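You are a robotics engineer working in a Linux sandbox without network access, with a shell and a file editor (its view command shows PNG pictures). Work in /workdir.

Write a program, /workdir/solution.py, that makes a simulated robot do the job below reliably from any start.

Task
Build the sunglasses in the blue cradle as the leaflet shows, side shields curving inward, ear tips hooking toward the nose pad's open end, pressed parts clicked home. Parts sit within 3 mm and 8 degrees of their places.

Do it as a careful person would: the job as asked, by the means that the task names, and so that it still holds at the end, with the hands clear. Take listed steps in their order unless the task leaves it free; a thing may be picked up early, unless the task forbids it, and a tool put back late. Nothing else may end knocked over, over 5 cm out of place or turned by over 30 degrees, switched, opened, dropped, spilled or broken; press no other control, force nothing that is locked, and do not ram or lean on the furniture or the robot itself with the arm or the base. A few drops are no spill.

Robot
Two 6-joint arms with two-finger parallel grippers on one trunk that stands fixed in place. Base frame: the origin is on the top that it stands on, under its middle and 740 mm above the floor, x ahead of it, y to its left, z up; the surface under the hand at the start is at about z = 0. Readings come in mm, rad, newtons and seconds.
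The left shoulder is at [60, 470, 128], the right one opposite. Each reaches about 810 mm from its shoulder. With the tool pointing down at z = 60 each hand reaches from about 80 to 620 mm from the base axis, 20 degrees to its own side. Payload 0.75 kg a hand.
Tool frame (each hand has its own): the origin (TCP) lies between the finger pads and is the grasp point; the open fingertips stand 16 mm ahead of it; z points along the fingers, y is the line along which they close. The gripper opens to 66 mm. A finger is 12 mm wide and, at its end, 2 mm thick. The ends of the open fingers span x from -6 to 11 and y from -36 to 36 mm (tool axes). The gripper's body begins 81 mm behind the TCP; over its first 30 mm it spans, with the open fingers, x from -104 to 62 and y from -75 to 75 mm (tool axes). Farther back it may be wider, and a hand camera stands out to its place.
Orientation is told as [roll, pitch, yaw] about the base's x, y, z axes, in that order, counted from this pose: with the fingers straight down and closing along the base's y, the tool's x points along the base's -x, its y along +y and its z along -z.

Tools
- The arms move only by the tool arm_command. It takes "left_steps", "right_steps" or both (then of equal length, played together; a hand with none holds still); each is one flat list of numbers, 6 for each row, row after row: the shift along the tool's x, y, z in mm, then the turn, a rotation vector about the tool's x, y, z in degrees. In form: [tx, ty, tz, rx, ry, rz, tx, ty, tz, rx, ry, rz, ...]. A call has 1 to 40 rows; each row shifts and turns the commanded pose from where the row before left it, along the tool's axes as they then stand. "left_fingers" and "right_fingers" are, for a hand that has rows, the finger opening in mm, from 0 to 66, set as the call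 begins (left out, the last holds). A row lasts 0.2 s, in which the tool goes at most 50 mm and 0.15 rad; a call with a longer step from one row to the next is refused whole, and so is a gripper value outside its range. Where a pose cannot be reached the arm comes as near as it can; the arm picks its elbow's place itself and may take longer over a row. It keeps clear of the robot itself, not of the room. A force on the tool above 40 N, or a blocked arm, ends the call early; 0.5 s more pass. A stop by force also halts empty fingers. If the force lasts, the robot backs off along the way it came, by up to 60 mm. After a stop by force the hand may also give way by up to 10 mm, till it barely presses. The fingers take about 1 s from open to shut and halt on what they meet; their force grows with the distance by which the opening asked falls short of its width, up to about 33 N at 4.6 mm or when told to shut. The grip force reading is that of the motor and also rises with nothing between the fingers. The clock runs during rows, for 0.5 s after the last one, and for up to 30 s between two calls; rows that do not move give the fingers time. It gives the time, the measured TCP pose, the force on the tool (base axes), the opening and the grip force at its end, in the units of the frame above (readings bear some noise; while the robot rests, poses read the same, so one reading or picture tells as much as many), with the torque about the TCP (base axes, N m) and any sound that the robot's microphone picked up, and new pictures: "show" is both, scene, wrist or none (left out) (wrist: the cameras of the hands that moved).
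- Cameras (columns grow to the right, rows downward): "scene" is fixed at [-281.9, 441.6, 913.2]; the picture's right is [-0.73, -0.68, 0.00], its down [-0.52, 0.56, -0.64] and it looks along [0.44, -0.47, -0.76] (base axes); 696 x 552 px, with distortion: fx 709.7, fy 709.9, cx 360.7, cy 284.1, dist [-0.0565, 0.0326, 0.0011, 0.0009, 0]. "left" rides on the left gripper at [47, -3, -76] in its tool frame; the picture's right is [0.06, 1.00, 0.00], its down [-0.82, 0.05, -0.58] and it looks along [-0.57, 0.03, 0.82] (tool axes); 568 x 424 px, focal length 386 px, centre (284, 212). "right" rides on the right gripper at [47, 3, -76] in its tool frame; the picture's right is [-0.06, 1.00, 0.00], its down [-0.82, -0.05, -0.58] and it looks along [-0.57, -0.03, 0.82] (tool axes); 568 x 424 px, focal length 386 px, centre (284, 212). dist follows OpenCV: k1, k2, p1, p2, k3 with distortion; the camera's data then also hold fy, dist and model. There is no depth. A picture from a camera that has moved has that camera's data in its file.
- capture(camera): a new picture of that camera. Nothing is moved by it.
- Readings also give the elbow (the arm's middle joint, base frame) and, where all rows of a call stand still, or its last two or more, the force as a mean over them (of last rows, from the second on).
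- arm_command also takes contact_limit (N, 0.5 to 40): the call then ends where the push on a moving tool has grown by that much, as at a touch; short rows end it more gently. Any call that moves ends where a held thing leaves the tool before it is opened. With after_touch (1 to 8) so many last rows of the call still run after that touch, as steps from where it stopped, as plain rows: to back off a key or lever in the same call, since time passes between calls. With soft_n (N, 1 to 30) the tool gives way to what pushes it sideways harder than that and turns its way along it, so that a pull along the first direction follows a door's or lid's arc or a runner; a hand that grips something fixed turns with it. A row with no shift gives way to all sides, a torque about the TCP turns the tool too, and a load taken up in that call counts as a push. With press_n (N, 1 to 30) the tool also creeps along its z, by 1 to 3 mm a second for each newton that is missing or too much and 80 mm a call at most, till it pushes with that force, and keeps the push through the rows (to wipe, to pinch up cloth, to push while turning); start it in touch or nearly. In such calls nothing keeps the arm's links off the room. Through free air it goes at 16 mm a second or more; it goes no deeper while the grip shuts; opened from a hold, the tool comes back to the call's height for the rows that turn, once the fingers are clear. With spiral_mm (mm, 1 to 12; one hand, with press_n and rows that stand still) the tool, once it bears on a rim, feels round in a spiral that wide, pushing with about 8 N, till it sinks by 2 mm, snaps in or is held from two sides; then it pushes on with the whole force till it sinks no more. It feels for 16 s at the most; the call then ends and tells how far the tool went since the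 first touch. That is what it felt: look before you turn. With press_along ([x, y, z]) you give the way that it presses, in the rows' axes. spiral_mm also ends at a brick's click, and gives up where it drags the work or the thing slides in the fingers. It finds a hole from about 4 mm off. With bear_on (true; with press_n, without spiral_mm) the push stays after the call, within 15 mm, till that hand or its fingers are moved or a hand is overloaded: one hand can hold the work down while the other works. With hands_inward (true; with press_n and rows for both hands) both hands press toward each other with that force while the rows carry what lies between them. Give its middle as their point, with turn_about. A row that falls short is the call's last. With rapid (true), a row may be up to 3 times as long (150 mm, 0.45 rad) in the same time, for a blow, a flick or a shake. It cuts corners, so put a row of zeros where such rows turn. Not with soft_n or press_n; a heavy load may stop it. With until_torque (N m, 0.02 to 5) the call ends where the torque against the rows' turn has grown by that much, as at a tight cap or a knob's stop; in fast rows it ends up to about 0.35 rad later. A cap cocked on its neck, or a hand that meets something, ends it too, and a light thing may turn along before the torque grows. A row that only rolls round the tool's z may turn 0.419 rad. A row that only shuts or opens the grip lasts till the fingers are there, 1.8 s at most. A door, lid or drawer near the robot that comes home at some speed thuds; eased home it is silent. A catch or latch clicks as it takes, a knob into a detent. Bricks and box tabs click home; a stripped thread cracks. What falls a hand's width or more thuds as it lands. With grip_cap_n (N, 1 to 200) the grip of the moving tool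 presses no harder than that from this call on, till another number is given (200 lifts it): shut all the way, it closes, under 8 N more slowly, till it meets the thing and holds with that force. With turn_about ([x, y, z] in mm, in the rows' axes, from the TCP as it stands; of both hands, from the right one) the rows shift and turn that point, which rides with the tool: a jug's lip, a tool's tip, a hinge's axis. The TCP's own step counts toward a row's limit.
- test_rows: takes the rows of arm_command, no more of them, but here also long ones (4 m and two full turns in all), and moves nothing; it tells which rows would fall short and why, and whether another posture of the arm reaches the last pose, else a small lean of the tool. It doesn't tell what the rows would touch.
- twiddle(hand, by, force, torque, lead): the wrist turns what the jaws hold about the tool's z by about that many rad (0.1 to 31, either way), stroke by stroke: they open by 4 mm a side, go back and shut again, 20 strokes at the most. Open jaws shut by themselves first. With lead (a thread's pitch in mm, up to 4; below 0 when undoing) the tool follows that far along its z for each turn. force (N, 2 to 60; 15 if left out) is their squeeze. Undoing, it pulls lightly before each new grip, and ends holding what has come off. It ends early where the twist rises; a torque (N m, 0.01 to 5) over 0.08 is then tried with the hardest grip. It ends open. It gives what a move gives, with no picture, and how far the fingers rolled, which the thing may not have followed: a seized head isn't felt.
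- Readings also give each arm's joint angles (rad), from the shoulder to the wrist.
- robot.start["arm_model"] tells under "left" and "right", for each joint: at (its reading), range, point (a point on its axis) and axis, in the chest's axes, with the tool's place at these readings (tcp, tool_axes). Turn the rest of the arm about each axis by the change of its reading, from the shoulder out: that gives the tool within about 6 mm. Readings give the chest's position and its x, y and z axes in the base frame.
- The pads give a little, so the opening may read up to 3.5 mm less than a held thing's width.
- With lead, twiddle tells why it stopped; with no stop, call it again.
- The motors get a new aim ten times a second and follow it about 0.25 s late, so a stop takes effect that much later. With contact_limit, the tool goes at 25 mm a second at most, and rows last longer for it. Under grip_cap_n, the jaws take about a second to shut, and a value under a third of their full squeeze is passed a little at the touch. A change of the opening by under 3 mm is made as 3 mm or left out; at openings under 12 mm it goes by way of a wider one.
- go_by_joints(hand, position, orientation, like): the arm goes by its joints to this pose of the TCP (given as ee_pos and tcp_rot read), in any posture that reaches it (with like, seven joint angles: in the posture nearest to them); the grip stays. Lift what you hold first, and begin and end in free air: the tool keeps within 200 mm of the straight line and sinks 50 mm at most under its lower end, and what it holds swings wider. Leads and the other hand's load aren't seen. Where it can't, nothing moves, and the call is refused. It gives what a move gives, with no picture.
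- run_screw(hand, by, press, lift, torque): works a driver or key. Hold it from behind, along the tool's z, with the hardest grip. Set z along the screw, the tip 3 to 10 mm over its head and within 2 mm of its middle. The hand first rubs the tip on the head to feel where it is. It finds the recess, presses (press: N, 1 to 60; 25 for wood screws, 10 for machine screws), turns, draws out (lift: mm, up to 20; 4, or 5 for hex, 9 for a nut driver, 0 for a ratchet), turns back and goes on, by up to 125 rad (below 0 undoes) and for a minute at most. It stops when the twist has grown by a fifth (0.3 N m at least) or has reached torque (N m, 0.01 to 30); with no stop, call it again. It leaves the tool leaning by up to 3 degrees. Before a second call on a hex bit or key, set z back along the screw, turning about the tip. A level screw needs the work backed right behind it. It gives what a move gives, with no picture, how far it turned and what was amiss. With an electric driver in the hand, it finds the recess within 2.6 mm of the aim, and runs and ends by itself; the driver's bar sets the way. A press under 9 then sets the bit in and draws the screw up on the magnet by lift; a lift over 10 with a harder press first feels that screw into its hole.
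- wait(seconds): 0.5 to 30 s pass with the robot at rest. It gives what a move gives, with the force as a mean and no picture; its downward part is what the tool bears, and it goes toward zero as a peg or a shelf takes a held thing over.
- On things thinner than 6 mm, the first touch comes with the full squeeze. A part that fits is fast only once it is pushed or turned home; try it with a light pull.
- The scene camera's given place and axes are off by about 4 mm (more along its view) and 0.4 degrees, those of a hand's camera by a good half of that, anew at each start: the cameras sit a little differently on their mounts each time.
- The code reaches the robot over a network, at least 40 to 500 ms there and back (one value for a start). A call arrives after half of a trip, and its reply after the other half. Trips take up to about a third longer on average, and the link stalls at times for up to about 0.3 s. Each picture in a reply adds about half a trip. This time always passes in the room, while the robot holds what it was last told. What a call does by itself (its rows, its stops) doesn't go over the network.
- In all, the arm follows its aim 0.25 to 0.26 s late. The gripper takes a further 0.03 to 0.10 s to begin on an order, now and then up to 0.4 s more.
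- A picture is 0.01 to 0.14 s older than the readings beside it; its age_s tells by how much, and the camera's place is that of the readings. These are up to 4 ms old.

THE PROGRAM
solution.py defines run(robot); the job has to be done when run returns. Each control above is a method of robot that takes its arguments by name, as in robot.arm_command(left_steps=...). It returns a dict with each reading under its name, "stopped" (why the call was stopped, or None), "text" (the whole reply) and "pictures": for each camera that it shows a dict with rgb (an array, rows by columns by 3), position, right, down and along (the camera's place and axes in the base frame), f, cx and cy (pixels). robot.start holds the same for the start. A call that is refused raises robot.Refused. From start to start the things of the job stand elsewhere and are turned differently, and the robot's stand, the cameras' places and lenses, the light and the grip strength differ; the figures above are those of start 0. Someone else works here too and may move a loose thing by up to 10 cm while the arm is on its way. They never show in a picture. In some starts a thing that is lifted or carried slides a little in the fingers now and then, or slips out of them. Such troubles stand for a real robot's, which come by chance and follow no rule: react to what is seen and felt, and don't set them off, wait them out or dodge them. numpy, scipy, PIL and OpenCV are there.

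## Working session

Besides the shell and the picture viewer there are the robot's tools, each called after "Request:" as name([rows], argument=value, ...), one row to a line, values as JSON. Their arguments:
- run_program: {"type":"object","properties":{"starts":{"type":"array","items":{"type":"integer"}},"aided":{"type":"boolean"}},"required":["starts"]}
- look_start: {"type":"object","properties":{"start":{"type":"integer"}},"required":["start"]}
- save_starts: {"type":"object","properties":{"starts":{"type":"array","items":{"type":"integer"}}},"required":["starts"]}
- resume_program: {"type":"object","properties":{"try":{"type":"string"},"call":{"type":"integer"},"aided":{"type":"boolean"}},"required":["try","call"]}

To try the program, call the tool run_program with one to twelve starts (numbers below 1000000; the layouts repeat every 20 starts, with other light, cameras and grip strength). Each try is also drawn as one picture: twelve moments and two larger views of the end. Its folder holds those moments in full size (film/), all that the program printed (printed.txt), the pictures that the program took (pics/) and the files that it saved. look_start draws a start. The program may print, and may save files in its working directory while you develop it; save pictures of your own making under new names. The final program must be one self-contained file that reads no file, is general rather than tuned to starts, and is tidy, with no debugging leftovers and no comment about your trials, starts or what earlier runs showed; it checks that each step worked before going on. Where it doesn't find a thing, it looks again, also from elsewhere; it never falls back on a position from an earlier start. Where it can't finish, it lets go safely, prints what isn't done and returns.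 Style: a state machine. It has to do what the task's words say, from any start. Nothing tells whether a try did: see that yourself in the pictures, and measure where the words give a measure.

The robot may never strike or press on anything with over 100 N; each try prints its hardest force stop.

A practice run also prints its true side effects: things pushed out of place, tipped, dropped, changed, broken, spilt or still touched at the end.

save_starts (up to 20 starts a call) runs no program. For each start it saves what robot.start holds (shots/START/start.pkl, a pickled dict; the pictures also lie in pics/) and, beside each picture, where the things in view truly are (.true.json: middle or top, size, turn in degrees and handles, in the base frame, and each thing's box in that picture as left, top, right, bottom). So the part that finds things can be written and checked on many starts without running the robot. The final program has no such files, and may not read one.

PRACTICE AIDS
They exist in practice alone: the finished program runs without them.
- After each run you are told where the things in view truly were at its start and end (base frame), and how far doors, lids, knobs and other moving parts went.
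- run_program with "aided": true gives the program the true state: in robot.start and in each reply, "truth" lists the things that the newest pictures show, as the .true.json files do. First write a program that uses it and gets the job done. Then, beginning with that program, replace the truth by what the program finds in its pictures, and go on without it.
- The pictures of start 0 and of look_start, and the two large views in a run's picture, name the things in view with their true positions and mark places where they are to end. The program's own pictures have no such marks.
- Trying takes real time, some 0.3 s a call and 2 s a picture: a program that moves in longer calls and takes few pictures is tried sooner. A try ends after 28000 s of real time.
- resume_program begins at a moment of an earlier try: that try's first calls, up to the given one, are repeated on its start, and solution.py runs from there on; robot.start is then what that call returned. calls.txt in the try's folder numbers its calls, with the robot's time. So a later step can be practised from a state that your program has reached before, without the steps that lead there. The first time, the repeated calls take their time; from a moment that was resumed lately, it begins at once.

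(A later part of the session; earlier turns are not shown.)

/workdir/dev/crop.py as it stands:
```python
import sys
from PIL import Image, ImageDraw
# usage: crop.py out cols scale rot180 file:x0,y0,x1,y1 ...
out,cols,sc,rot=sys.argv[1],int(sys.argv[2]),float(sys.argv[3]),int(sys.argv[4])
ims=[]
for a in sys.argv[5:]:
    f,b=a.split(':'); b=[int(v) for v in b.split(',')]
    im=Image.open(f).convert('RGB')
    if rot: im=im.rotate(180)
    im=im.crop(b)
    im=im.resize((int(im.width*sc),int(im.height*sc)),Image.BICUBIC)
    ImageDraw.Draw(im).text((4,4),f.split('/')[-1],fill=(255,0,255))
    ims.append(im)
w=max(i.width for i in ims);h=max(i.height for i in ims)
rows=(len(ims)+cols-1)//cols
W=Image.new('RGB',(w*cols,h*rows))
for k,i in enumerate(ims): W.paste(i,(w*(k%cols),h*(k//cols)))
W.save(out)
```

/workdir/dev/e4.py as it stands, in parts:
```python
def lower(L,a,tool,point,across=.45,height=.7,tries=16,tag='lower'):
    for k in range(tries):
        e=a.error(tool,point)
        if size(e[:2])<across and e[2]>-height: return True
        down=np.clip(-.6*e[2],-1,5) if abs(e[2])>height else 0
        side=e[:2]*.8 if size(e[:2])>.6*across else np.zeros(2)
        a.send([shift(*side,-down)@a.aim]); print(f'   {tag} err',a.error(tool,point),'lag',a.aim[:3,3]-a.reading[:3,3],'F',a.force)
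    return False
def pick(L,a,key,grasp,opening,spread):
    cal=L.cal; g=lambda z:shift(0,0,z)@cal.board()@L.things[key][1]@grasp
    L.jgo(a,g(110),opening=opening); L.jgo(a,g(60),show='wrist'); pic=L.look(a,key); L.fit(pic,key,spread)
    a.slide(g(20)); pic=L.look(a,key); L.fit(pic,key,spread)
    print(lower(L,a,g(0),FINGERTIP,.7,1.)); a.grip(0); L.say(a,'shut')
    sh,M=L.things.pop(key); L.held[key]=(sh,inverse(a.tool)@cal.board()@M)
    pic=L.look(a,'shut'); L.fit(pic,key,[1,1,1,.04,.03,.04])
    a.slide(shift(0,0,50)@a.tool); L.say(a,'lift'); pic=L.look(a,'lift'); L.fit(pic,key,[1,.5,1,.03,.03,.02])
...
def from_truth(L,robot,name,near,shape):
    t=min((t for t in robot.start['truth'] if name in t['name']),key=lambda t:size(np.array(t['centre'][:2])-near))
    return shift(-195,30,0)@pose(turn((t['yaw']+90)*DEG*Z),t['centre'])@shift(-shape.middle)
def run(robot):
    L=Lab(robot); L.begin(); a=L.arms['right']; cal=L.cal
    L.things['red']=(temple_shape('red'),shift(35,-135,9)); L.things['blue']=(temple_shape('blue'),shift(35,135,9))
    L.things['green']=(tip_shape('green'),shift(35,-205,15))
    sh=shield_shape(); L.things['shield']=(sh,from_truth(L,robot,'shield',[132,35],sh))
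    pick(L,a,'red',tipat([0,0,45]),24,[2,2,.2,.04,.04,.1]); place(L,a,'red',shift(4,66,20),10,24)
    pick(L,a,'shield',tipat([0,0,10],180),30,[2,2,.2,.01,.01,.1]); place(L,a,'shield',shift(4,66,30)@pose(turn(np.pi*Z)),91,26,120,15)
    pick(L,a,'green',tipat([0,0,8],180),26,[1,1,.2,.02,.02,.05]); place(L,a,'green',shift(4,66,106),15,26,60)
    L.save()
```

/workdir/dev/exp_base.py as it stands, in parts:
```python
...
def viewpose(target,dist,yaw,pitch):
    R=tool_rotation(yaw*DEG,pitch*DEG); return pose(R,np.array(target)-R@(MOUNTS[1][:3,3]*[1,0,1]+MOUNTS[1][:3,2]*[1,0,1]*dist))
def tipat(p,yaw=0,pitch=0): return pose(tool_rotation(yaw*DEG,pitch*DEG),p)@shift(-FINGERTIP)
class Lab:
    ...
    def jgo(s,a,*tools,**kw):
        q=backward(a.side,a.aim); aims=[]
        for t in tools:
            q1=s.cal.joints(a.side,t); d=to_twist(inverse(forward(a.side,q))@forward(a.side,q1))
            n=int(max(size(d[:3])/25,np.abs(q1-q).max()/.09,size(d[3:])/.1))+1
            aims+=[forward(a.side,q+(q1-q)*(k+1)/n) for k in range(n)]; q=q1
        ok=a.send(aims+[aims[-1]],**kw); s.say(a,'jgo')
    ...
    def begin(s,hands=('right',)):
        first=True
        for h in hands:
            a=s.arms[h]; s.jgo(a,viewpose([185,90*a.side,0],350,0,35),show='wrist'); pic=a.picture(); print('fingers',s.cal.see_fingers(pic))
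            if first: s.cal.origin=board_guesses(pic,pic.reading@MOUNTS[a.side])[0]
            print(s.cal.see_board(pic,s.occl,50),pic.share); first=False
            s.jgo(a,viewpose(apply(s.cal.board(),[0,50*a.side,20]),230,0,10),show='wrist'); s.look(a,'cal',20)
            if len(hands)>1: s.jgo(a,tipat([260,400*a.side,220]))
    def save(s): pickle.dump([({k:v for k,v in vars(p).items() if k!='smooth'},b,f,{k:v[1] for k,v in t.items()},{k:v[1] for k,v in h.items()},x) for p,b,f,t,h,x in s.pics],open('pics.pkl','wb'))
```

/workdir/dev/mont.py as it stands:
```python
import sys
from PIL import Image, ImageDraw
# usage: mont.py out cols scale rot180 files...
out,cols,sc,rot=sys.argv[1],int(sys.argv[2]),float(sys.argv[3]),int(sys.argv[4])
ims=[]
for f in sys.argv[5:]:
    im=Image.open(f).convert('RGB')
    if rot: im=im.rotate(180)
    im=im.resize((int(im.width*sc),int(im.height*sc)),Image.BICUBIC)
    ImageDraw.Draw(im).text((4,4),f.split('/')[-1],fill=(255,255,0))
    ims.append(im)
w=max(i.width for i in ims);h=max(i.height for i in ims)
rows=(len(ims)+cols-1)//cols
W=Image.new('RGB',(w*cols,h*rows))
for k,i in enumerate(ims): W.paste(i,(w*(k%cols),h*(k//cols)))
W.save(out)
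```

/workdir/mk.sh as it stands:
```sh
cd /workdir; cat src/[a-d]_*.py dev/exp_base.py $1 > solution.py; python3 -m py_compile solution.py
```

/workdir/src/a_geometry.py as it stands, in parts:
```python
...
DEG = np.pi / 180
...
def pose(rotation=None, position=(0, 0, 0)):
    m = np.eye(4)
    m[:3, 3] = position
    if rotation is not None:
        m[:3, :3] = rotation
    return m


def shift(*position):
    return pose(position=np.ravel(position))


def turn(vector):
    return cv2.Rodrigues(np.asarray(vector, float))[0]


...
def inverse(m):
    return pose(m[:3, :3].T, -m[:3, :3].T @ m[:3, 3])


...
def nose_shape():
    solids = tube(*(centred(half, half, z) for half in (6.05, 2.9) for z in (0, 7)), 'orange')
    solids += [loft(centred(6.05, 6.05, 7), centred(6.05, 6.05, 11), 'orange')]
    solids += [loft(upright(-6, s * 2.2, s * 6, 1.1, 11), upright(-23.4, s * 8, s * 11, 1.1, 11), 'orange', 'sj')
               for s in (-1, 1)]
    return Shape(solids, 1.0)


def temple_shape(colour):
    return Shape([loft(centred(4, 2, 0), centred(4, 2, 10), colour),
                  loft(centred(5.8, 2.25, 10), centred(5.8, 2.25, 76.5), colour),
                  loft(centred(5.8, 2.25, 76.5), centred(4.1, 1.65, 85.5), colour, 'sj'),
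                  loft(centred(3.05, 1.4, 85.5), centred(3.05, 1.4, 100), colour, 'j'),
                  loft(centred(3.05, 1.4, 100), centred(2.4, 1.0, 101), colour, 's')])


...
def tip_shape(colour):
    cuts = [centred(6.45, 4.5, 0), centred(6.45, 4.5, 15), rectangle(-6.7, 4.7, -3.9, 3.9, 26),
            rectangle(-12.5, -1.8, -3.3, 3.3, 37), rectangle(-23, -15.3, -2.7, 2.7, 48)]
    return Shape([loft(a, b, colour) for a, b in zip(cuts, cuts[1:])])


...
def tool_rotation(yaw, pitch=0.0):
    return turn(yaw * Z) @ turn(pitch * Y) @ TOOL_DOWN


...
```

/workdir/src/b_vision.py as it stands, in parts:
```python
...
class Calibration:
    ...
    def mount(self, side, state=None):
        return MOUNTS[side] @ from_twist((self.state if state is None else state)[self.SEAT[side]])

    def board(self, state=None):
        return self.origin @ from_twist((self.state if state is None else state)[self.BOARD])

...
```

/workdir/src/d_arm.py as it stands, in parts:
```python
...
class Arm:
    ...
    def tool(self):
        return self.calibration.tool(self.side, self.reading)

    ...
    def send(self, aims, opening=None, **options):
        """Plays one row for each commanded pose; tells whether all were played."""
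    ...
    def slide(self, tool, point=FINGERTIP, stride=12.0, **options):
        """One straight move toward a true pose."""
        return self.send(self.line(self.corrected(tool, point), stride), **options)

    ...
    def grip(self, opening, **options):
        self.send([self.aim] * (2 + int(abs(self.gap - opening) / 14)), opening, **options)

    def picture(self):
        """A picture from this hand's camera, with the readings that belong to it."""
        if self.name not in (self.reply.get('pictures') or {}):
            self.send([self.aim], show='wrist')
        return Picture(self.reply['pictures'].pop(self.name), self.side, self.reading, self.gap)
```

View /tmp/m.png

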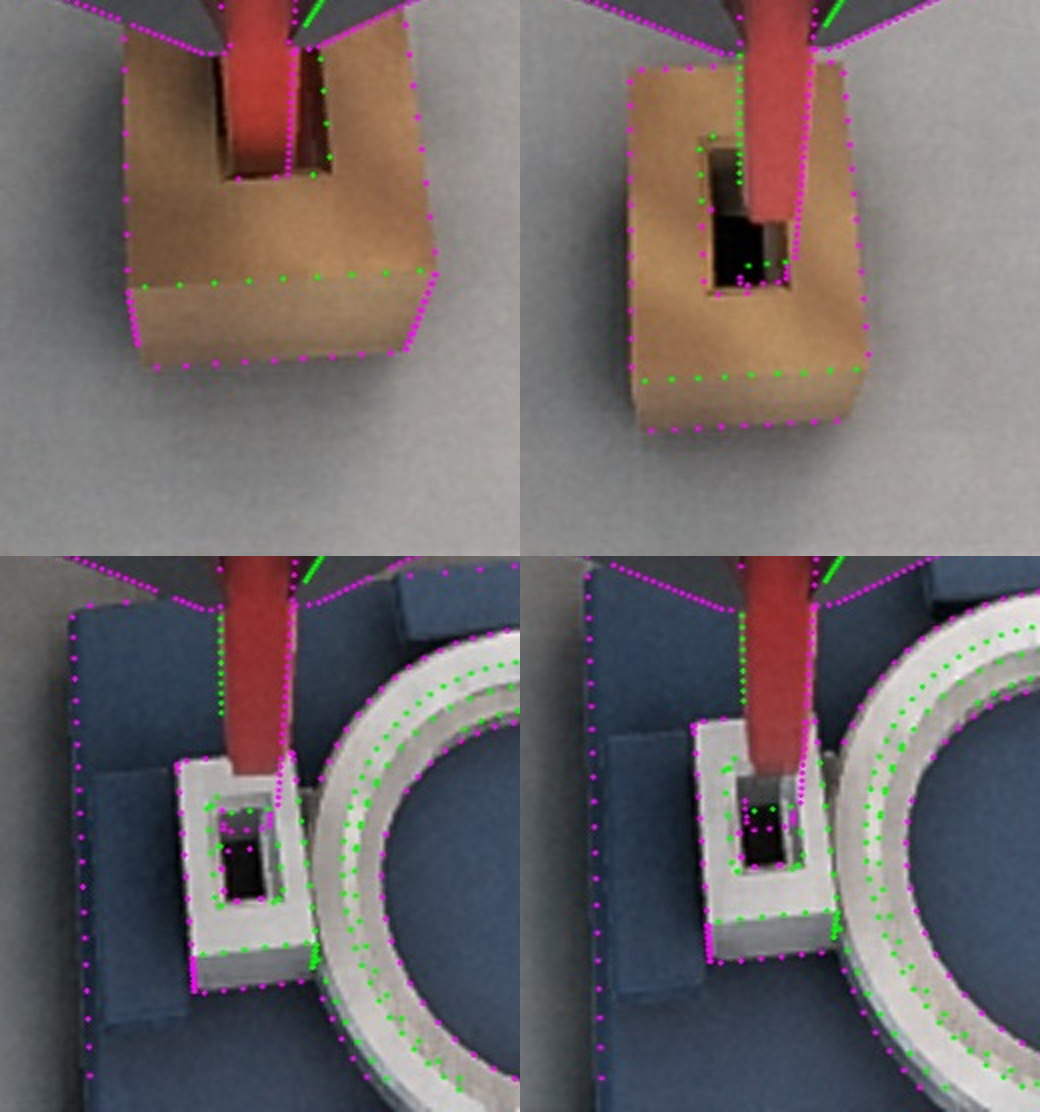

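```bash
cd /workdir; python3 - <<'EOF'
s=open('dev/e4.py').read()
s=s[:s.index('def run(robot)')].replace("print(f'   {tag} err'","V and print(f'   {tag} err'")
open('dev/exp_base.py','a').write('\nV=0\n'+s)
EOF
cat > dev/e5.py <<'EOF'
def run(robot):
    L=Lab(robot); L.begin(('right','left')); a=L.arms['right']; b=L.arms['left']; cal=L.cal
    L.things['red']=(temple_shape('red'),shift(35,-135,9)); L.things['green']=(tip_shape('green'),shift(35,-205,15))
    sh=nose_shape(); L.things['nose']=(sh,from_truth(L,robot,'nose',[132,35],sh))
    def show(a,b,key,C,poses,back):
        home=cal.board()@back@inverse(L.held[key][1])
        for k,(yaw,pitch) in enumerate(poses):
            R=turn(-a.side*pitch*DEG*X)@tool_rotation(yaw*DEG)
            L.jgo(a,pose(R,C)@shift(-L.held[key][1][:3,3]))
            if k==0: L.jgo(b,viewpose(C,260,-90*b.side,-60),viewpose(C+[0,0,20],140,-90*b.side,-60))
            b.send([b.aim],show='wrist'); pic=b.picture(); pic.tool=b.tool; pic.camera=b.tool@cal.mount(b.side)
            cv2.imwrite(f's_{key}{k}.png',pic.rgb[::-1,::-1,::-1])
            pickle.dump((pic,a.tool,a.gap,L.held[key][1]),open(f's_{key}{k}.pkl','wb')) if 0 else pickle.dump(({k:v for k,v in vars(pic).items() if k!='smooth'},a.tool,a.gap,L.held[key][1]),open(f's_{key}{k}.pkl','wb'))
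        L.jgo(b,viewpose(C,260,-90*b.side,-60),tipat([260,400*b.side,220]))
        L.jgo(a,shift(0,0,60)@home)
        L.jgo(a,shift(60,0,60)@home,shift(60,0,-5)@home); a.grip(30); L.held.pop(key); a.slide(shift(0,0,120)@a.tool)
    C=np.array([220.,0,230])
    pick(L,a,'green',tipat([0,0,12],180),26,[1,1,.2,.02,.02,.05]); show(a,b,'green',C,[(180,0),(90,0),(180,50),(90,50)],shift(35,-205,15))
    pick(L,a,'red',tipat([0,0,50]),24,[2,2,.2,.04,.04,.03]); show(a,b,'red',C,[(0,0),(90,0),(0,50)],shift(35,-135,9))
    M=L.things['nose'][1]; L.jgo(a,tipat([260,-400,220]))
    pick(L,b,'nose',tipat([0,0,5]),30,[2,2,.2,.02,.02,.1]); show(b,a,'nose',C,[(0,0),(-90,0),(0,55),(-90,55)],M)
    L.save()
EOF
sh mk.sh dev/e5.py
```

```text
(no output)
```

Request:
run_program(starts=[0], aided=true)

```text
start 0: the program ran to its end; ended at 232 s after 93 calls; force stops 1, the hardest at 47 N; side effects: none; picture: runs/013_start0/film.png
truly, at the start (base frame, mm): black side shield middle [132.0, 35.0, 20.0], turned 50.0 degrees; black side shield middle [261.0, 64.0, 20.0], turned 47.0 degrees; brown lens middle [120.0, 100.0, 23.0], turned -90.0 degrees; red temple arm middle [230.0, -163.0, 59.0], turned -90.0 degrees; yellow ear tip middle [222.0, 175.0, 39.0], turned -90.0 degrees; brown lens middle [120.0, -160.0, 23.0], turned -90.0 degrees; blue temple arm middle [230.0, 107.0, 59.0], turned -90.0 degrees; green ear tip middle [222.0, -235.0, 39.0], turned -90.0 degrees; orange nose pad middle [265.0, 193.0, 14.0], turned -91.0 degrees; white frame front middle [195.0, -30.0, 24.0], turned -90.0 degrees; sunglasses board middle [175.0, -30.0, 17.0], turned -90.0 degrees; sunglasses leaflet middle [514.0, -69.0, 133.0], turned -79.0 degrees
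truly, at the end (base frame, mm): black side shield middle [128.0, -3.0, 20.0], turned 38.0 degrees; black side shield middle [265.0, 26.0, 20.0], turned 45.0 degrees; brown lens middle [132.0, 63.0, 23.0], turned -91.0 degrees; red temple arm middle [228.0, -205.0, 59.0], turned -91.0 degrees; yellow ear tip middle [228.0, 138.0, 39.0], turned -92.0 degrees; brown lens middle [138.0, -195.0, 21.0], turned -90.0 degrees; blue temple arm middle [235.0, 68.0, 59.0], turned -91.0 degrees; green ear tip middle [259.0, -163.0, 13.0], turned -56.0 degrees; orange nose pad middle [271.0, 156.0, 14.0], turned -92.0 degrees; white frame front middle [198.0, -66.0, 24.0], turned -91.0 degrees; sunglasses leaflet middle [514.0, -69.0, 133.0], turned -79.0 degrees; sunglasses board middle [178.0, -66.0, 17.0], turned -91.0 degrees
2  0.   -0.01 -0.02 -0.01] board [188.86 -28.78] frame [ 0.08 -0.05]
  fit nose change [  0.07  -3.77  -0.01   0.25  -0.04 -14.75] in frame [ 78.73 219.08   8.45   0.25  -0.04 -15.78] (np.float64(0.2828282828282828), 99)
look o012_nose False 0.2 play [ 0.02  0.01  0.   -0.01 -0.01 -0.  ] board [188.86 -28.78] frame [ 0.08 -0.05]
  fit nose change [-2.28  1.1   0.01  0.86  0.31 -0.26] in frame [ 76.83 220.77   8.46   1.14   0.15 -16.04] (np.float64(0.29914529914529914), 117)
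True
shut         t=180.5 tip [ 77.29 220.2   12.02] lag [ 0.22 -1.66  4.51] F [-3.2  4.2  0.4] gap 0.0 gf 25.8  ['stops so far: 1, the hardest at 47 N']
look o013_shut False 0.0 play [ 0.02  0.01  0.   -0.   -0.01 -0.  ] board [188.86 -28.78] frame [ 0.08 -0.05]
  fit nose change [ 0.75 -0.1   0.34 -0.03  0.14  0.03] in frame [ 76.08 220.78   8.23   1.19   0.29 -16.07] (np.float64(0.3870967741935484), 93)
lift         t=183.4 tip [ 74.57 222.13  54.32] lag [ 2.73 -3.26 12.48] F [ 1.2  0.5 -7.7] gap 0.0 gf 26.3  ['stops so far: 1, the hardest at 47 N']
look o014_lift False 0.26 play [ 0.01  0.    0.   -0.   -0.01 -0.  ] board [188.86 -28.78] frame [ 0.08 -0.05]
  fit nose change [ 1.53 -0.97 -0.1  -2.4  -0.59  0.05] in frame [ 71.66 222.4   51.67   4.32   0.16 -16.27] (np.float64(0.37209302325581395), 86)
jgo          t=188.8 tip [ 29.5   29.63 226.5 ] lag [4.43 0.06 7.44] F [ -6.8  22.6 -12.3] gap 0.0 gf 26.0  ['stops so far: 1, the hardest at 47 N']
jgo          t=195.4 tip [ 34.55 -16.93 226.54] lag [-3.49  7.99  3.07] F [-1.8 -6.6  0. ] gap 30.0 gf 0.0  ['stops so far: 1, the hardest at 47 N']
jgo          t=201.0 tip [ 51.18  33.35 225.05] lag [-20.08  -6.8    9.12] F [ -4.8  27.3 -14.6] gap 0.0 gf 25.7  ['stops so far: 1, the hardest at 47 N']
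jgo          t=206.7 tip [ 33.35  27.91 219.42] lag [ 0.33  4.77 12.25] F [  7.8 -11.9   1.8] gap 0.0 gf 26.1  ['stops so far: 1, the hardest at 47 N']
jgo          t=212.1 tip [ 30.05  30.31 217.56] lag [ 1.27  0.66 16.82] F [ 3.7 -5.7 -2.6] gap 0.0 gf 26.1  ['stops so far: 1, the hardest at 47 N']
jgo          t=219.8 tip [  72.17 -374.91  213.54] lag [-1.43  3.83  6.68] F [ 2.3  0.7 -5.4] gap 30.0 gf 0.0  ['stops so far: 1, the hardest at 47 N']
jgo          t=224.9 tip [ 79.51 222.    73.54] lag [ 2.31  1.56 -1.44] F [ 0.7 -0.9  3.2] gap 0.0 gf 25.4  ['stops so far: 1, the hardest at 47 N']
jgo          t=227.1 tip [139.89 221.04   8.96] lag [ 1.84  2.52 -1.8 ] F [ 1.4 -2.9  5.5] gap 0.0 gf 25.9  ['stops so far: 1, the hardest at 47 N']
```

```bash
cd /workdir; grep -v jgo runs/013_start0/printed.txt | cut -c1-200 | tr -s ' '; python3 dev/mont.py /tmp/m.png 3 0.8 0 runs/013_start0/s_*.png
```

```text
fingers True
True 0.9630350194552529
look o001_cal True 0.89 play [ 0.08 -0.1 0.02 0.05 -0.14 0.05] board [187.96 -26.46] frame [0.03 0.08]
fingers True
True 0.8341968911917098
look o002_cal True 0.86 play [ 0.22 0.1 -0.04 -0.15 -0.21 -0.04] board [190.1 -27.79] frame [ 0.07 -0.02]
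look o003_green True 0.98 play [ 0.19 0.16 -0.44 -0.08 -0.07 -0.02] board [190.16 -26.26] frame [ 0.07 -0.04]
 fit green change [ 0.02 -0.18 0.02 -0.93 0.56 0.46] in frame [ 34.83 -205.17 14.98 -0.93 0.56 0.43] (np.float64(0.9433962264150944), 53)
look o004_green True 0.98 play [ 0.11 0.39 -0.36 0.03 -0.07 -0.02] board [190.19 -26.12] frame [ 0.07 -0.04]
 fit green change [-0.06 0.17 -0. 0.47 0.31 -0.03] in frame [ 34.76 -204.99 14.98 -0.46 0.87 0.39] (np.float64(0.958904109589041), 73)
True
shut t=41.7 tip [ 34.68 -204.53 25.34] lag [-1.5 -2.84 -2.79] F [-0.9 -2.3 1.3] gap 8.2 gf 33.4 
look o005_shut True 0.98 play [-0.04 0.65 -0.42 -0.01 -0.08 -0. ] board [190.26 -26.17] frame [ 0.08 -0.05]
 fit green change [ 0.55 -0.47 -0.38 0.57 -0.12 0.34] in frame [ 34.88 -205. 15.26 0.08 0.99 0.03] (np.float64(0.958904109589041), 73)
lift t=44.8 tip [ 30.63 -209.52 69.95] lag [1.97 1.53 2.64] F [ 2.4 3.2 -5.1] gap 8.2 gf 33.0 
look o006_lift True 0.93 play [-0.02 0.37 -0.3 -0. -0.06 -0. ] board [188.86 -28.78] frame [ 0.08 -0.05]
 fit green change [ 0.03 0.06 -0.07 -0.14 -0.37 -0.11] in frame [ 34.64 -206.12 60.93 -0.75 2.12 1. ] (np.float64(1.0), 73)
look o007_red False 0.41 play [-0. 0. -0. -0. -0. -0.] board [188.86 -28.78] frame [ 0.08 -0.05]
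 fit red change [ 0.15 -1.09 0. 1.95 0.13 -0.21] in frame [ 34.99 -136.06 8.96 1.95 0.13 -0.24] (np.float64(0.12121212121212122), 33)
look o008_red False 0.33 play [-0. 0. -0. -0. -0. -0.] board [188.86 -28.78] frame [ 0.08 -0.05]
 fit red change [ 0.29 -1.48 0. 0.99 0.78 0.32] in frame [ 35.27 -137.54 8.91 2.95 0.9 0.09] (np.float64(0.046875), 64)
True
shut t=114.5 tip [ 36.04 -139.9 58.18] lag [-2.88 3.15 -1.98] F [0.3 0.9 4.7] gap 0.0 gf 24.5 ['stops so far: 1, the hardest at 47 N']
look o009_shut False 0.29 play [-0. 0. -0. -0. -0. -0.] board [188.86 -28.78] frame [ 0.08 -0.05]
 fit red change [-0.84 3.42 -0.13 -3.13 0.77 3.83] in frame [ 35.61 -131.6 9.16 6. 1.68 -3.71] (np.float64(0.14814814814814814), 54)
lift t=117.5 tip [ 34.95 -142.96 97.19] lag [-2.02 5.83 9.08] F [ 1.4 1.6 -6.8] gap 0.0 gf 24.2 ['stops so far: 1, the hardest at 47 N']
look o010_lift False 0.34 play [-0. 0. -0. -0. -0. -0.] board [188.86 -28.78] frame [ 0.08 -0.05]
 fit red change [-0.44 0.53 -0.27 -1.04 -1.19 0.85] in frame [ 35.27 -134.14 49.01 5.72 1.4 -4.35] (np.float64(0.2898550724637681), 69)
look o011_nose False 0.0 play [ 0.04 0.02 0. -0.01 -0.02 -0.01] board [188.86 -28.78] frame [ 0.08 -0.05]
 fit nose change [ 0.07 -3.77 -0.01 0.25 -0.04 -14.75] in frame [ 78.73 219.08 8.45 0.25 -0.04 -15.78] (np.float64(0.2828282828282828), 99)
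look o012_nose False 0.2 play [ 0.02 0.01 0. -0.01 -0.01 -0. ] board [188.86 -28.78] frame [ 0.08 -0.05]
 fit nose change [-2.28 1.1 0.01 0.86 0.31 -0.26] in frame [ 76.83 220.77 8.46 1.14 0.15 -16.04] (np.float64(0.29914529914529914), 117)
True
shut t=180.5 tip [ 77.29 220.2 12.02] lag [ 0.22 -1.66 4.51] F [-3.2 4.2 0.4] gap 0.0 gf 25.8 ['stops so far: 1, the hardest at 47 N']
look o013_shut False 0.0 play [ 0.02 0.01 0. -0. -0.01 -0. ] board [188.86 -28.78] frame [ 0.08 -0.05]
 fit nose change [ 0.75 -0.1 0.34 -0.03 0.14 0.03] in frame [ 76.08 220.78 8.23 1.19 0.29 -16.07] (np.float64(0.3870967741935484), 93)
lift t=183.4 tip [ 74.57 222.13 54.32] lag [ 2.73 -3.26 12.48] F [ 1.2 0.5 -7.7] gap 0.0 gf 26.3 ['stops so far: 1, the hardest at 47 N']
look o014_lift False 0.26 play [ 0.01 0. 0. -0. -0.01 -0. ] board [188.86 -28.78] frame [ 0.08 -0.05]
 fit nose change [ 1.53 -0.97 -0.1 -2.4 -0.59 0.05] in frame [ 71.66 222.4 51.67 4.32 0.16 -16.27] (np.float64(0.37209302325581395), 86)
```

View /tmp/m.png

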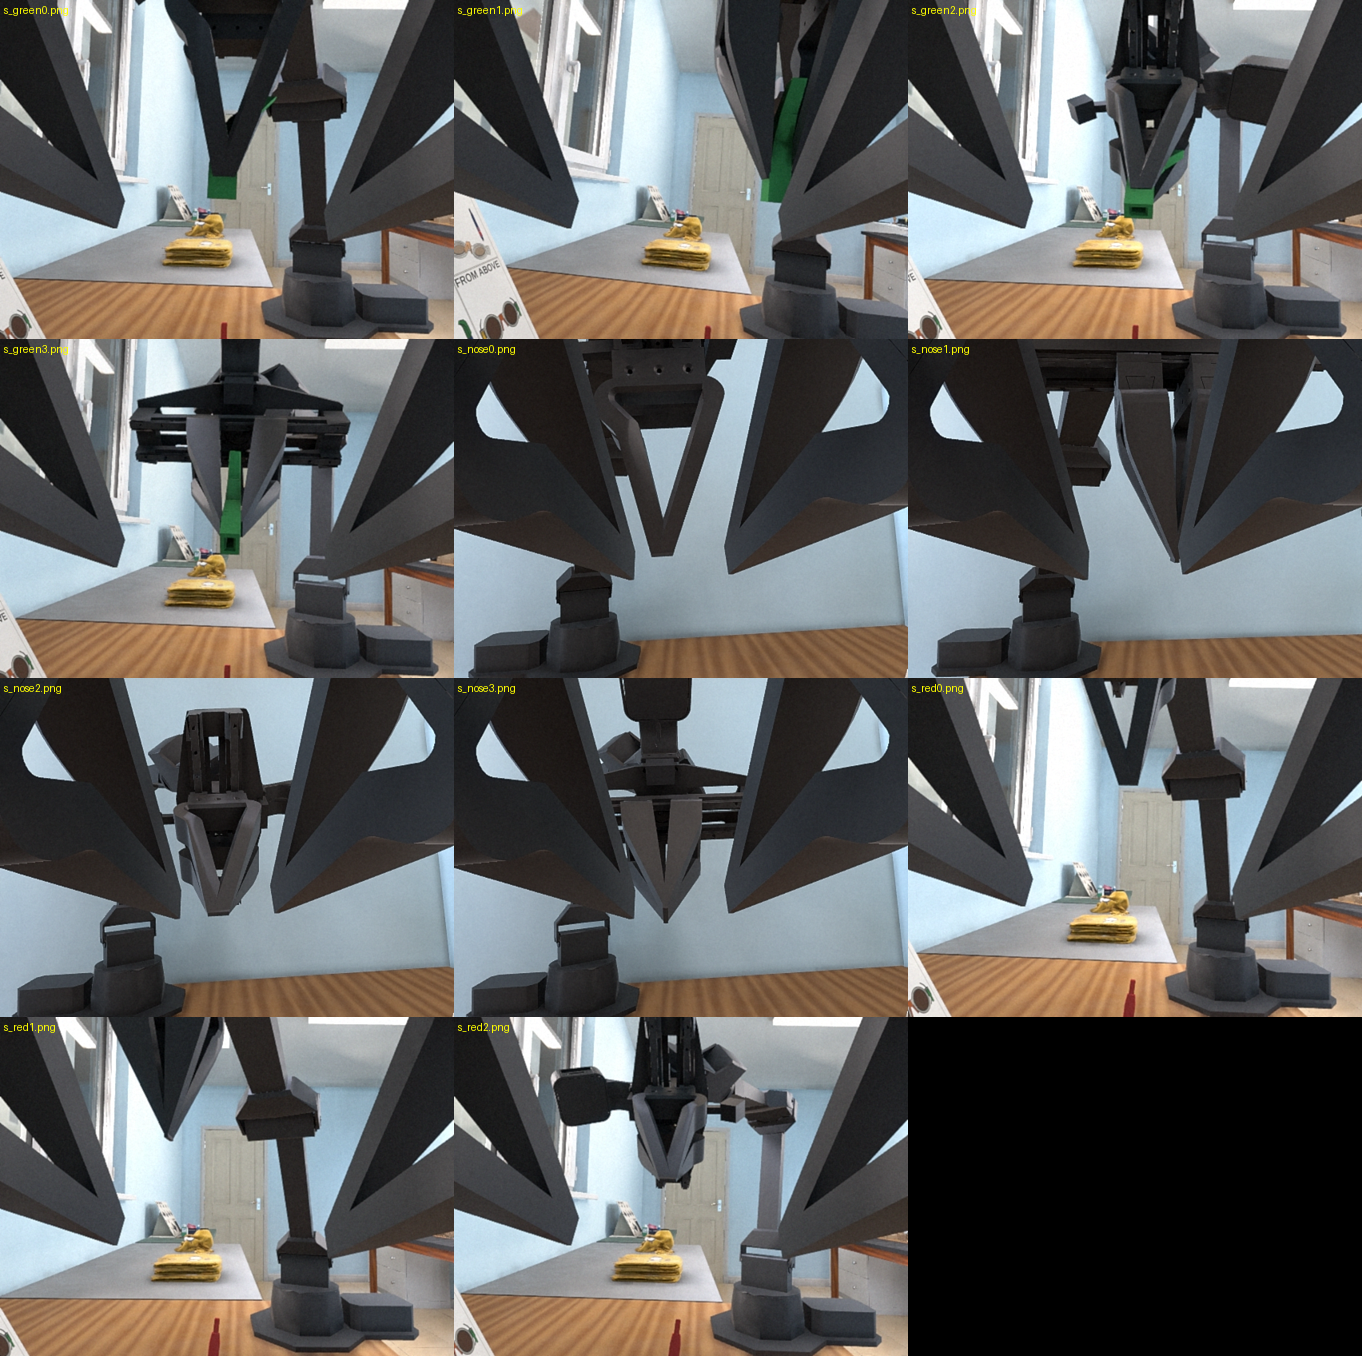

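```bash
cd /workdir; sed -n 18,42p runs/013_start0/printed.txt | cut -c1-260 | tr -s ' '; python3 dev/crop.py /tmp/m.png 3 4 0 runs/013_start0/s_green0.png:240,170,340,270 runs/013_start0/s_green2.png:240,190,340,290 runs/013_start0/s_green3.png:240,190,340,290
```

```text
 fit green change [-0.06 0.17 -0. 0.47 0.31 -0.03] in frame [ 34.76 -204.99 14.98 -0.46 0.87 0.39] (np.float64(0.958904109589041), 73)
True
shut t=41.7 tip [ 34.68 -204.53 25.34] lag [-1.5 -2.84 -2.79] F [-0.9 -2.3 1.3] gap 8.2 gf 33.4 
look o005_shut True 0.98 play [-0.04 0.65 -0.42 -0.01 -0.08 -0. ] board [190.26 -26.17] frame [ 0.08 -0.05]
 fit green change [ 0.55 -0.47 -0.38 0.57 -0.12 0.34] in frame [ 34.88 -205. 15.26 0.08 0.99 0.03] (np.float64(0.958904109589041), 73)
lift t=44.8 tip [ 30.63 -209.52 69.95] lag [1.97 1.53 2.64] F [ 2.4 3.2 -5.1] gap 8.2 gf 33.0 
look o006_lift True 0.93 play [-0.02 0.37 -0.3 -0. -0.06 -0. ] board [188.86 -28.78] frame [ 0.08 -0.05]
 fit green change [ 0.03 0.06 -0.07 -0.14 -0.37 -0.11] in frame [ 34.64 -206.12 60.93 -0.75 2.12 1. ] (np.float64(1.0), 73)
jgo t=50.5 tip [ 31.81 27.45 242.01] lag [-1.35 1.32 -2.03] F [ -6.6 -19. -9.4] gap 8.2 gf 33.0 
jgo t=57.1 tip [ 30.16 67.62 223.92] lag [ 1.01 -0.71 5.36] F [-4.3 8.8 -2.8] gap 65.9 gf 0.1 
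jgo t=62.8 tip [ 10.6 35.17 245.48] lag [20.63 -5.94 -5.46] F [-6.1 -4.7 2.5] gap 8.2 gf 33.2 
jgo t=69.7 tip [ 29.53 21.51 232.89] lag [ 0.85 -0.47 3.26] F [ 4.4 10.2 1.6] gap 8.2 gf 33.1 
jgo t=75.3 tip [ 30.08 19.16 236.57] lag [0.88 2.44 0.3 ] F [-3.5 -7.4 -5.2] gap 8.2 gf 33.5 
jgo t=83.0 tip [ 70.6 427.69 215.64] lag [0.78 1.17 4.51] F [ 0.5 -0.1 -6.8] gap 65.9 gf 0.1 
jgo t=87.5 tip [ 31.48 -175.5 108.65] lag [ 3.42 -27.95 -23.2 ] F [ 4.5 23.4 24.8] gap 8.2 gf 33.6 
jgo t=89.1 tip [ 58.17 -169.79 111.4 ] lag [0. 0. 0.] F [3.6 5.3 0.9] gap 8.2 gf 33.1 stopped in row 5 (right hand): the force on the tool passed its limit at 47 N (the readings are from after the stop); the commanded pose is now the measured one ['
jgo t=102.2 tip [ 38.06 -139.05 168.84] lag [-3.17 4.06 0.02] F [-3.2 -4.6 -1.3] gap 24.2 gf 0.1 ['stops so far: 1, the hardest at 47 N']
jgo t=103.8 tip [ 37.82 -138.46 120.32] lag [-2.92 3.56 -1.42] F [-0.6 1.3 4.9] gap 24.2 gf 0.0 ['stops so far: 1, the hardest at 47 N']
look o007_red False 0.41 play [-0. 0. -0. -0. -0. -0.] board [188.86 -28.78] frame [ 0.08 -0.05]
 fit red change [ 0.15 -1.09 0. 1.95 0.13 -0.21] in frame [ 34.99 -136.06 8.96 1.95 0.13 -0.24] (np.float64(0.12121212121212122), 33)
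look o008_red False 0.33 play [-0. 0. -0. -0. -0. -0.] board [188.86 -28.78] frame [ 0.08 -0.05]
 fit red change [ 0.29 -1.48 0. 0.99 0.78 0.32] in frame [ 35.27 -137.54 8.91 2.95 0.9 0.09] (np.float64(0.046875), 64)
True
shut t=114.5 tip [ 36.04 -139.9 58.18] lag [-2.88 3.15 -1.98] F [0.3 0.9 4.7] gap 0.0 gf 24.5 ['stops so far: 1, the hardest at 47 N']
look o009_shut False 0.29 play [-0. 0. -0. -0. -0. -0.] board [188.86 -28.78] frame [ 0.08 -0.05]
```

View /tmp/m.png

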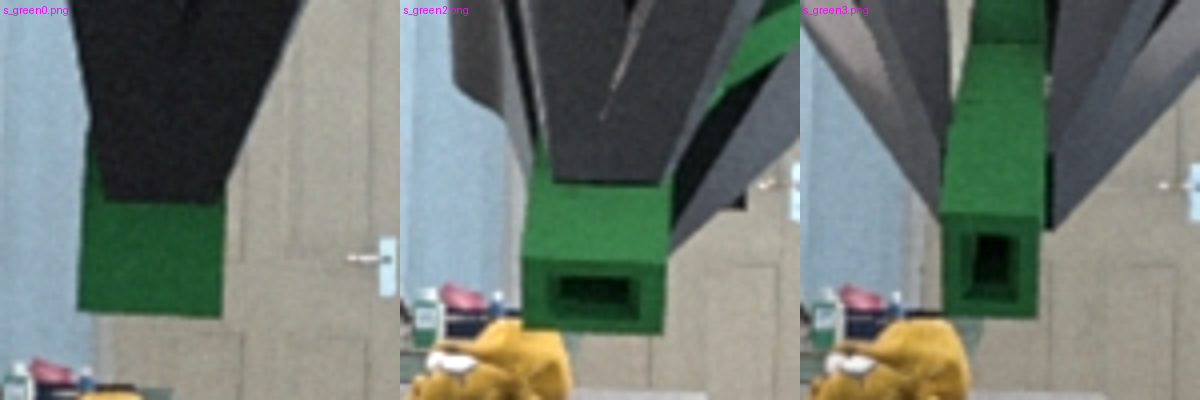

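```bash
cd /workdir; python3 - <<'EOF'
s=open('dev/e5.py').read()
s=s.replace("    pick(L,a,'green'","    #pick(L,a,'green'").replace("L.jgo(a,shift(0,0,60)@home)\n","L.jgo(a,shift(60,0,160)@home)\n").replace("L.jgo(b,viewpose(C,260,-90*b.side,-60),viewpose","L.jgo(b,viewpose(C,260,-90*b.side,-60),opening=66); L.jgo(b,viewpose")
open('dev/e5.py','w').write(s)
EOF
sh mk.sh dev/e5.py
```

```text
(no output)
```

Request:
run_program(starts=[0], aided=true)

```text
start 0: the program ran to its end; ended at 152 s after 61 calls; force stops 0; side effects: none; picture: runs/014_start0/film.png
truly, at the start (base frame, mm): black side shield middle [132.0, 35.0, 20.0], turned 50.0 degrees; black side shield middle [261.0, 64.0, 20.0], turned 47.0 degrees; brown lens middle [120.0, 100.0, 23.0], turned -90.0 degrees; red temple arm middle [230.0, -163.0, 59.0], turned -90.0 degrees; yellow ear tip middle [222.0, 175.0, 39.0], turned -90.0 degrees; brown lens middle [120.0, -160.0, 23.0], turned -90.0 degrees; blue temple arm middle [230.0, 107.0, 59.0], turned -90.0 degrees; green ear tip middle [222.0, -235.0, 39.0], turned -90.0 degrees; orange nose pad middle [265.0, 193.0, 14.0], turned -91.0 degrees; white frame front middle [195.0, -30.0, 24.0], turned -90.0 degrees; sunglasses board middle [175.0, -30.0, 17.0], turned -90.0 degrees; sunglasses leaflet middle [514.0, -69.0, 133.0], turned -79.0 degrees
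truly, at the end (base frame, mm): black side shield middle [131.0, 34.0, 20.0], turned 49.0 degrees; black side shield middle [260.0, 62.0, 20.0], turned 46.0 degrees; brown lens middle [120.0, 99.0, 23.0], turned -90.0 degrees; red temple arm middle [291.0, -114.0, 3.0], turned 95.0 degrees; yellow ear tip middle [222.0, 173.0, 39.0], turned -90.0 degrees; brown lens middle [118.0, -161.0, 23.0], turned -90.0 degrees; blue temple arm middle [229.0, 102.0, 59.0], turned -90.0 degrees; green ear tip middle [220.0, -236.0, 39.0], turned -90.0 degrees; orange nose pad middle [328.0, 191.0, 5.0], turned -88.0 degrees; white frame front middle [194.0, -31.0, 24.0], turned -90.0 degrees; sunglasses board middle [174.0, -31.0, 17.0], turned -90.0 degrees; sunglasses leaflet middle [514.0, -69.0, 133.0], turned -79.0 degrees
] lag [-0.29 -0.84  3.28] F [6.8 2.2 2.8] gap 29.6 gf 0.2  
jgo          t=87.9 tip [ 77.71 229.72 121.63] lag [ 0.72 -6.48  1.9 ] F [-5.5  8.2 -1.2] gap 30.0 gf 0.1  
jgo          t=89.5 tip [ 81.34 223.62  76.78] lag [-2.67 -0.64 -3.47] F [ 1.5 -1.7  6.3] gap 30.0 gf 0.1  
look o007_nose False 0.0 play [ 0.04  0.01 -0.   -0.01 -0.02 -0.01] board [191.28 -27.11] frame [-0.01  0.01]
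  fit nose change [-1.65  1.57 -0.01 -0.01 -0.59 -0.36] in frame [ 76.8  224.53   8.41  -0.02  -0.59  -1.29] (np.float64(0.30864197530864196), 81)
look o008_nose False 0.0 play [ 0.03  0.01 -0.   -0.   -0.01 -0.  ] board [191.28 -27.11] frame [-0.01  0.01]
  fit nose change [ 1.08 -4.45 -0.07 -0.13 -1.02  0.19] in frame [ 77.77 220.06   8.35  -0.16  -1.61  -1.1 ] (np.float64(0.2542372881355932), 118)
True
shut         t=99.1 tip [ 77.07 218.71  13.57] lag [ 1.97 -3.82  0.98] F [-6.2  7.5  1.2] gap 7.8 gf 32.9  
look o009_shut False 0.0 play [ 0.02  0.   -0.   -0.   -0.01 -0.  ] board [191.28 -27.11] frame [-0.01  0.01]
  fit nose change [ 0.75 -0.07  0.58  2.09 -0.68  3.94] in frame [ 77.36 219.57   7.83  -2.33  -2.19  -5.02] (np.float64(0.44), 75)
lift         t=102.0 tip [ 78.13 218.29  54.41] lag [ 0.7  -3.16 10.29] F [-0.6 -0.2 -7.8] gap 7.8 gf 33.1  
look o010_lift False 0.0 play [ 0.01  0.   -0.   -0.   -0.01 -0.  ] board [191.28 -27.11] frame [-0.01  0.01]
  fit nose change [-0.8  -0.11  1.35  1.5   0.77  0.31] in frame [ 79.06 219.06  47.88  -3.22  -0.85  -5.27] (np.float64(0.3333333333333333), 99)
jgo          t=107.3 tip [ 26.88  26.43 232.28] lag [1.35 0.05 4.93] F [ -6.5  22.5 -12.3] gap 7.8 gf 33.1  
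jgo          t=112.8 tip [  27.14 -134.01  203.38] lag [ 0.81  3.82 -4.21] F [ 1.9 -0.6  4.4] gap 65.9 gf 0.1  
jgo          t=115.0 tip [ 26.33 -14.39 230.49] lag [ 2.31  3.58 -1.01] F [-3.6 -7.8 -2.4] gap 65.9 gf 0.1  
jgo          t=120.7 tip [ 52.57  35.86 230.18] lag [-24.95  -7.73   7.24] F [ -2.6  25.8 -14.8] gap 7.8 gf 33.0  
jgo          t=126.3 tip [ 28.09  30.72 222.47] lag [-0.1   2.22 11.92] F [  6.9 -11.9   2.3] gap 7.8 gf 32.4  
jgo          t=132.0 tip [ 29.92  33.17 220.69] lag [-1.71  0.72 12.47] F [ 2.  -5.6 -2.3] gap 7.8 gf 32.9  
jgo          t=139.7 tip [  65.43 -373.99  215.33] lag [1.11 1.06 4.88] F [ 0.2  0.1 -6.4] gap 65.9 gf 0.1  
jgo          t=144.8 tip [135.53 221.4  172.  ] lag [2.43 0.1  3.64] F [-7.8  9.  -6.1] gap 7.8 gf 32.9  
jgo          t=147.4 tip [141.27 219.16  15.12] lag [-3.09  2.16 -4.67] F [ 2.9 -1.4  5.3] gap 7.8 gf 33.2
```

```bash
cd /workdir; d=runs/014_start0; python3 dev/crop.py /tmp/m.png 4 2.4 0 $d/s_red0.png:210,100,360,320 $d/s_red1.png:210,100,360,320 $d/s_red2.png:210,100,360,320  $d/s_nose0.png:210,150,360,320 $d/s_nose1.png:210,150,360,320 $d/s_nose2.png:210,150,360,320 $d/s_nose3.png:210,150,360,320
```

```text
(no output)
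```

View /tmp/m.png

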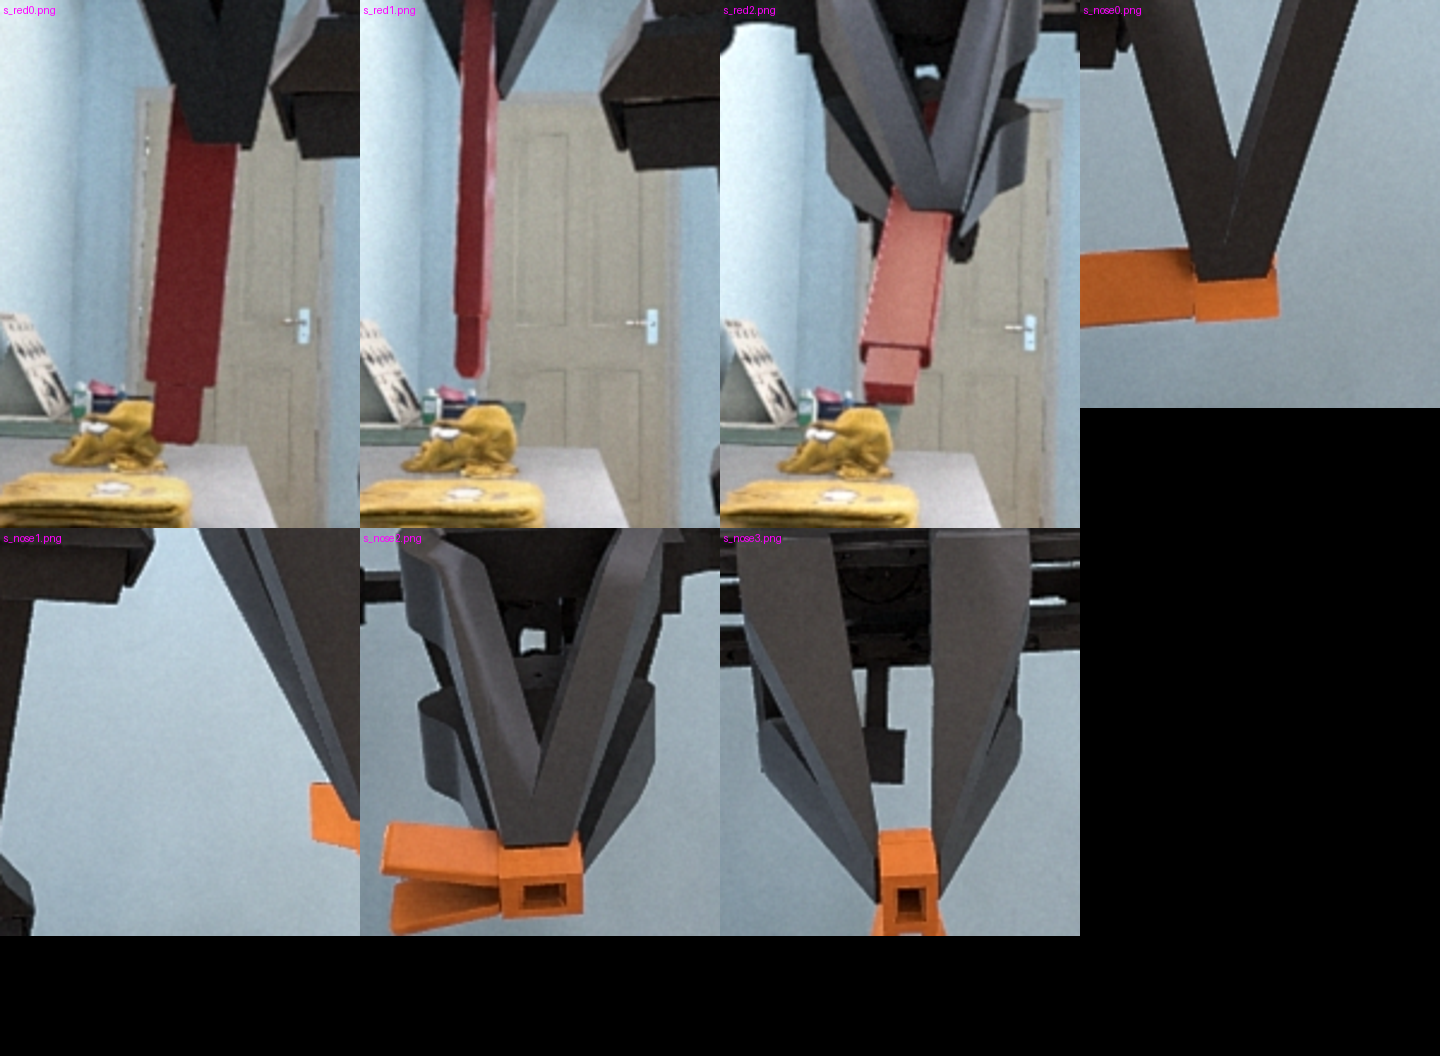

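```bash
cd /workdir; d=runs/014_start0; ls $d/*.jpg $d/pics/*.png | tr '\n' ' '; python3 dev/mont.py /tmp/m.png 2 0.6 0 $d/o007_nose.jpg $d/o008_nose.jpg $d/o009_shut.jpg $d/o010_lift.jpg
```

```text
runs/014_start0/o001_cal.jpg runs/014_start0/o002_cal.jpg runs/014_start0/o003_red.jpg runs/014_start0/o004_red.jpg runs/014_start0/o005_shut.jpg runs/014_start0/o006_lift.jpg runs/014_start0/o007_nose.jpg runs/014_start0/o008_nose.jpg runs/014_start0/o009_shut.jpg runs/014_start0/o010_lift.jpg runs/014_start0/pics/000_left.png runs/014_start0/pics/000_right.png runs/014_start0/pics/000_scene.png runs/014_start0/pics/001_right.png runs/014_start0/pics/002_right.png runs/014_start0/pics/005_left.png runs/014_start0/pics/007_left.png runs/014_start0/pics/011_right.png runs/014_start0/pics/014_right.png runs/014_start0/pics/022_right.png runs/014_start0/pics/025_right.png runs/014_start0/pics/031_left.png runs/014_start0/pics/034_left.png runs/014_start0/pics/037_left.png runs/014_start0/pics/048_left.png runs/014_start0/pics/051_left.png runs/014_start0/pics/059_left.png runs/014_start0/pics/061_left.png runs/014_start0/pics/067_right.png runs/014_start0/pics/070_right.png runs/014_start0/pics/072_right.png runs/014_start0/pics/075_right.png 
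```

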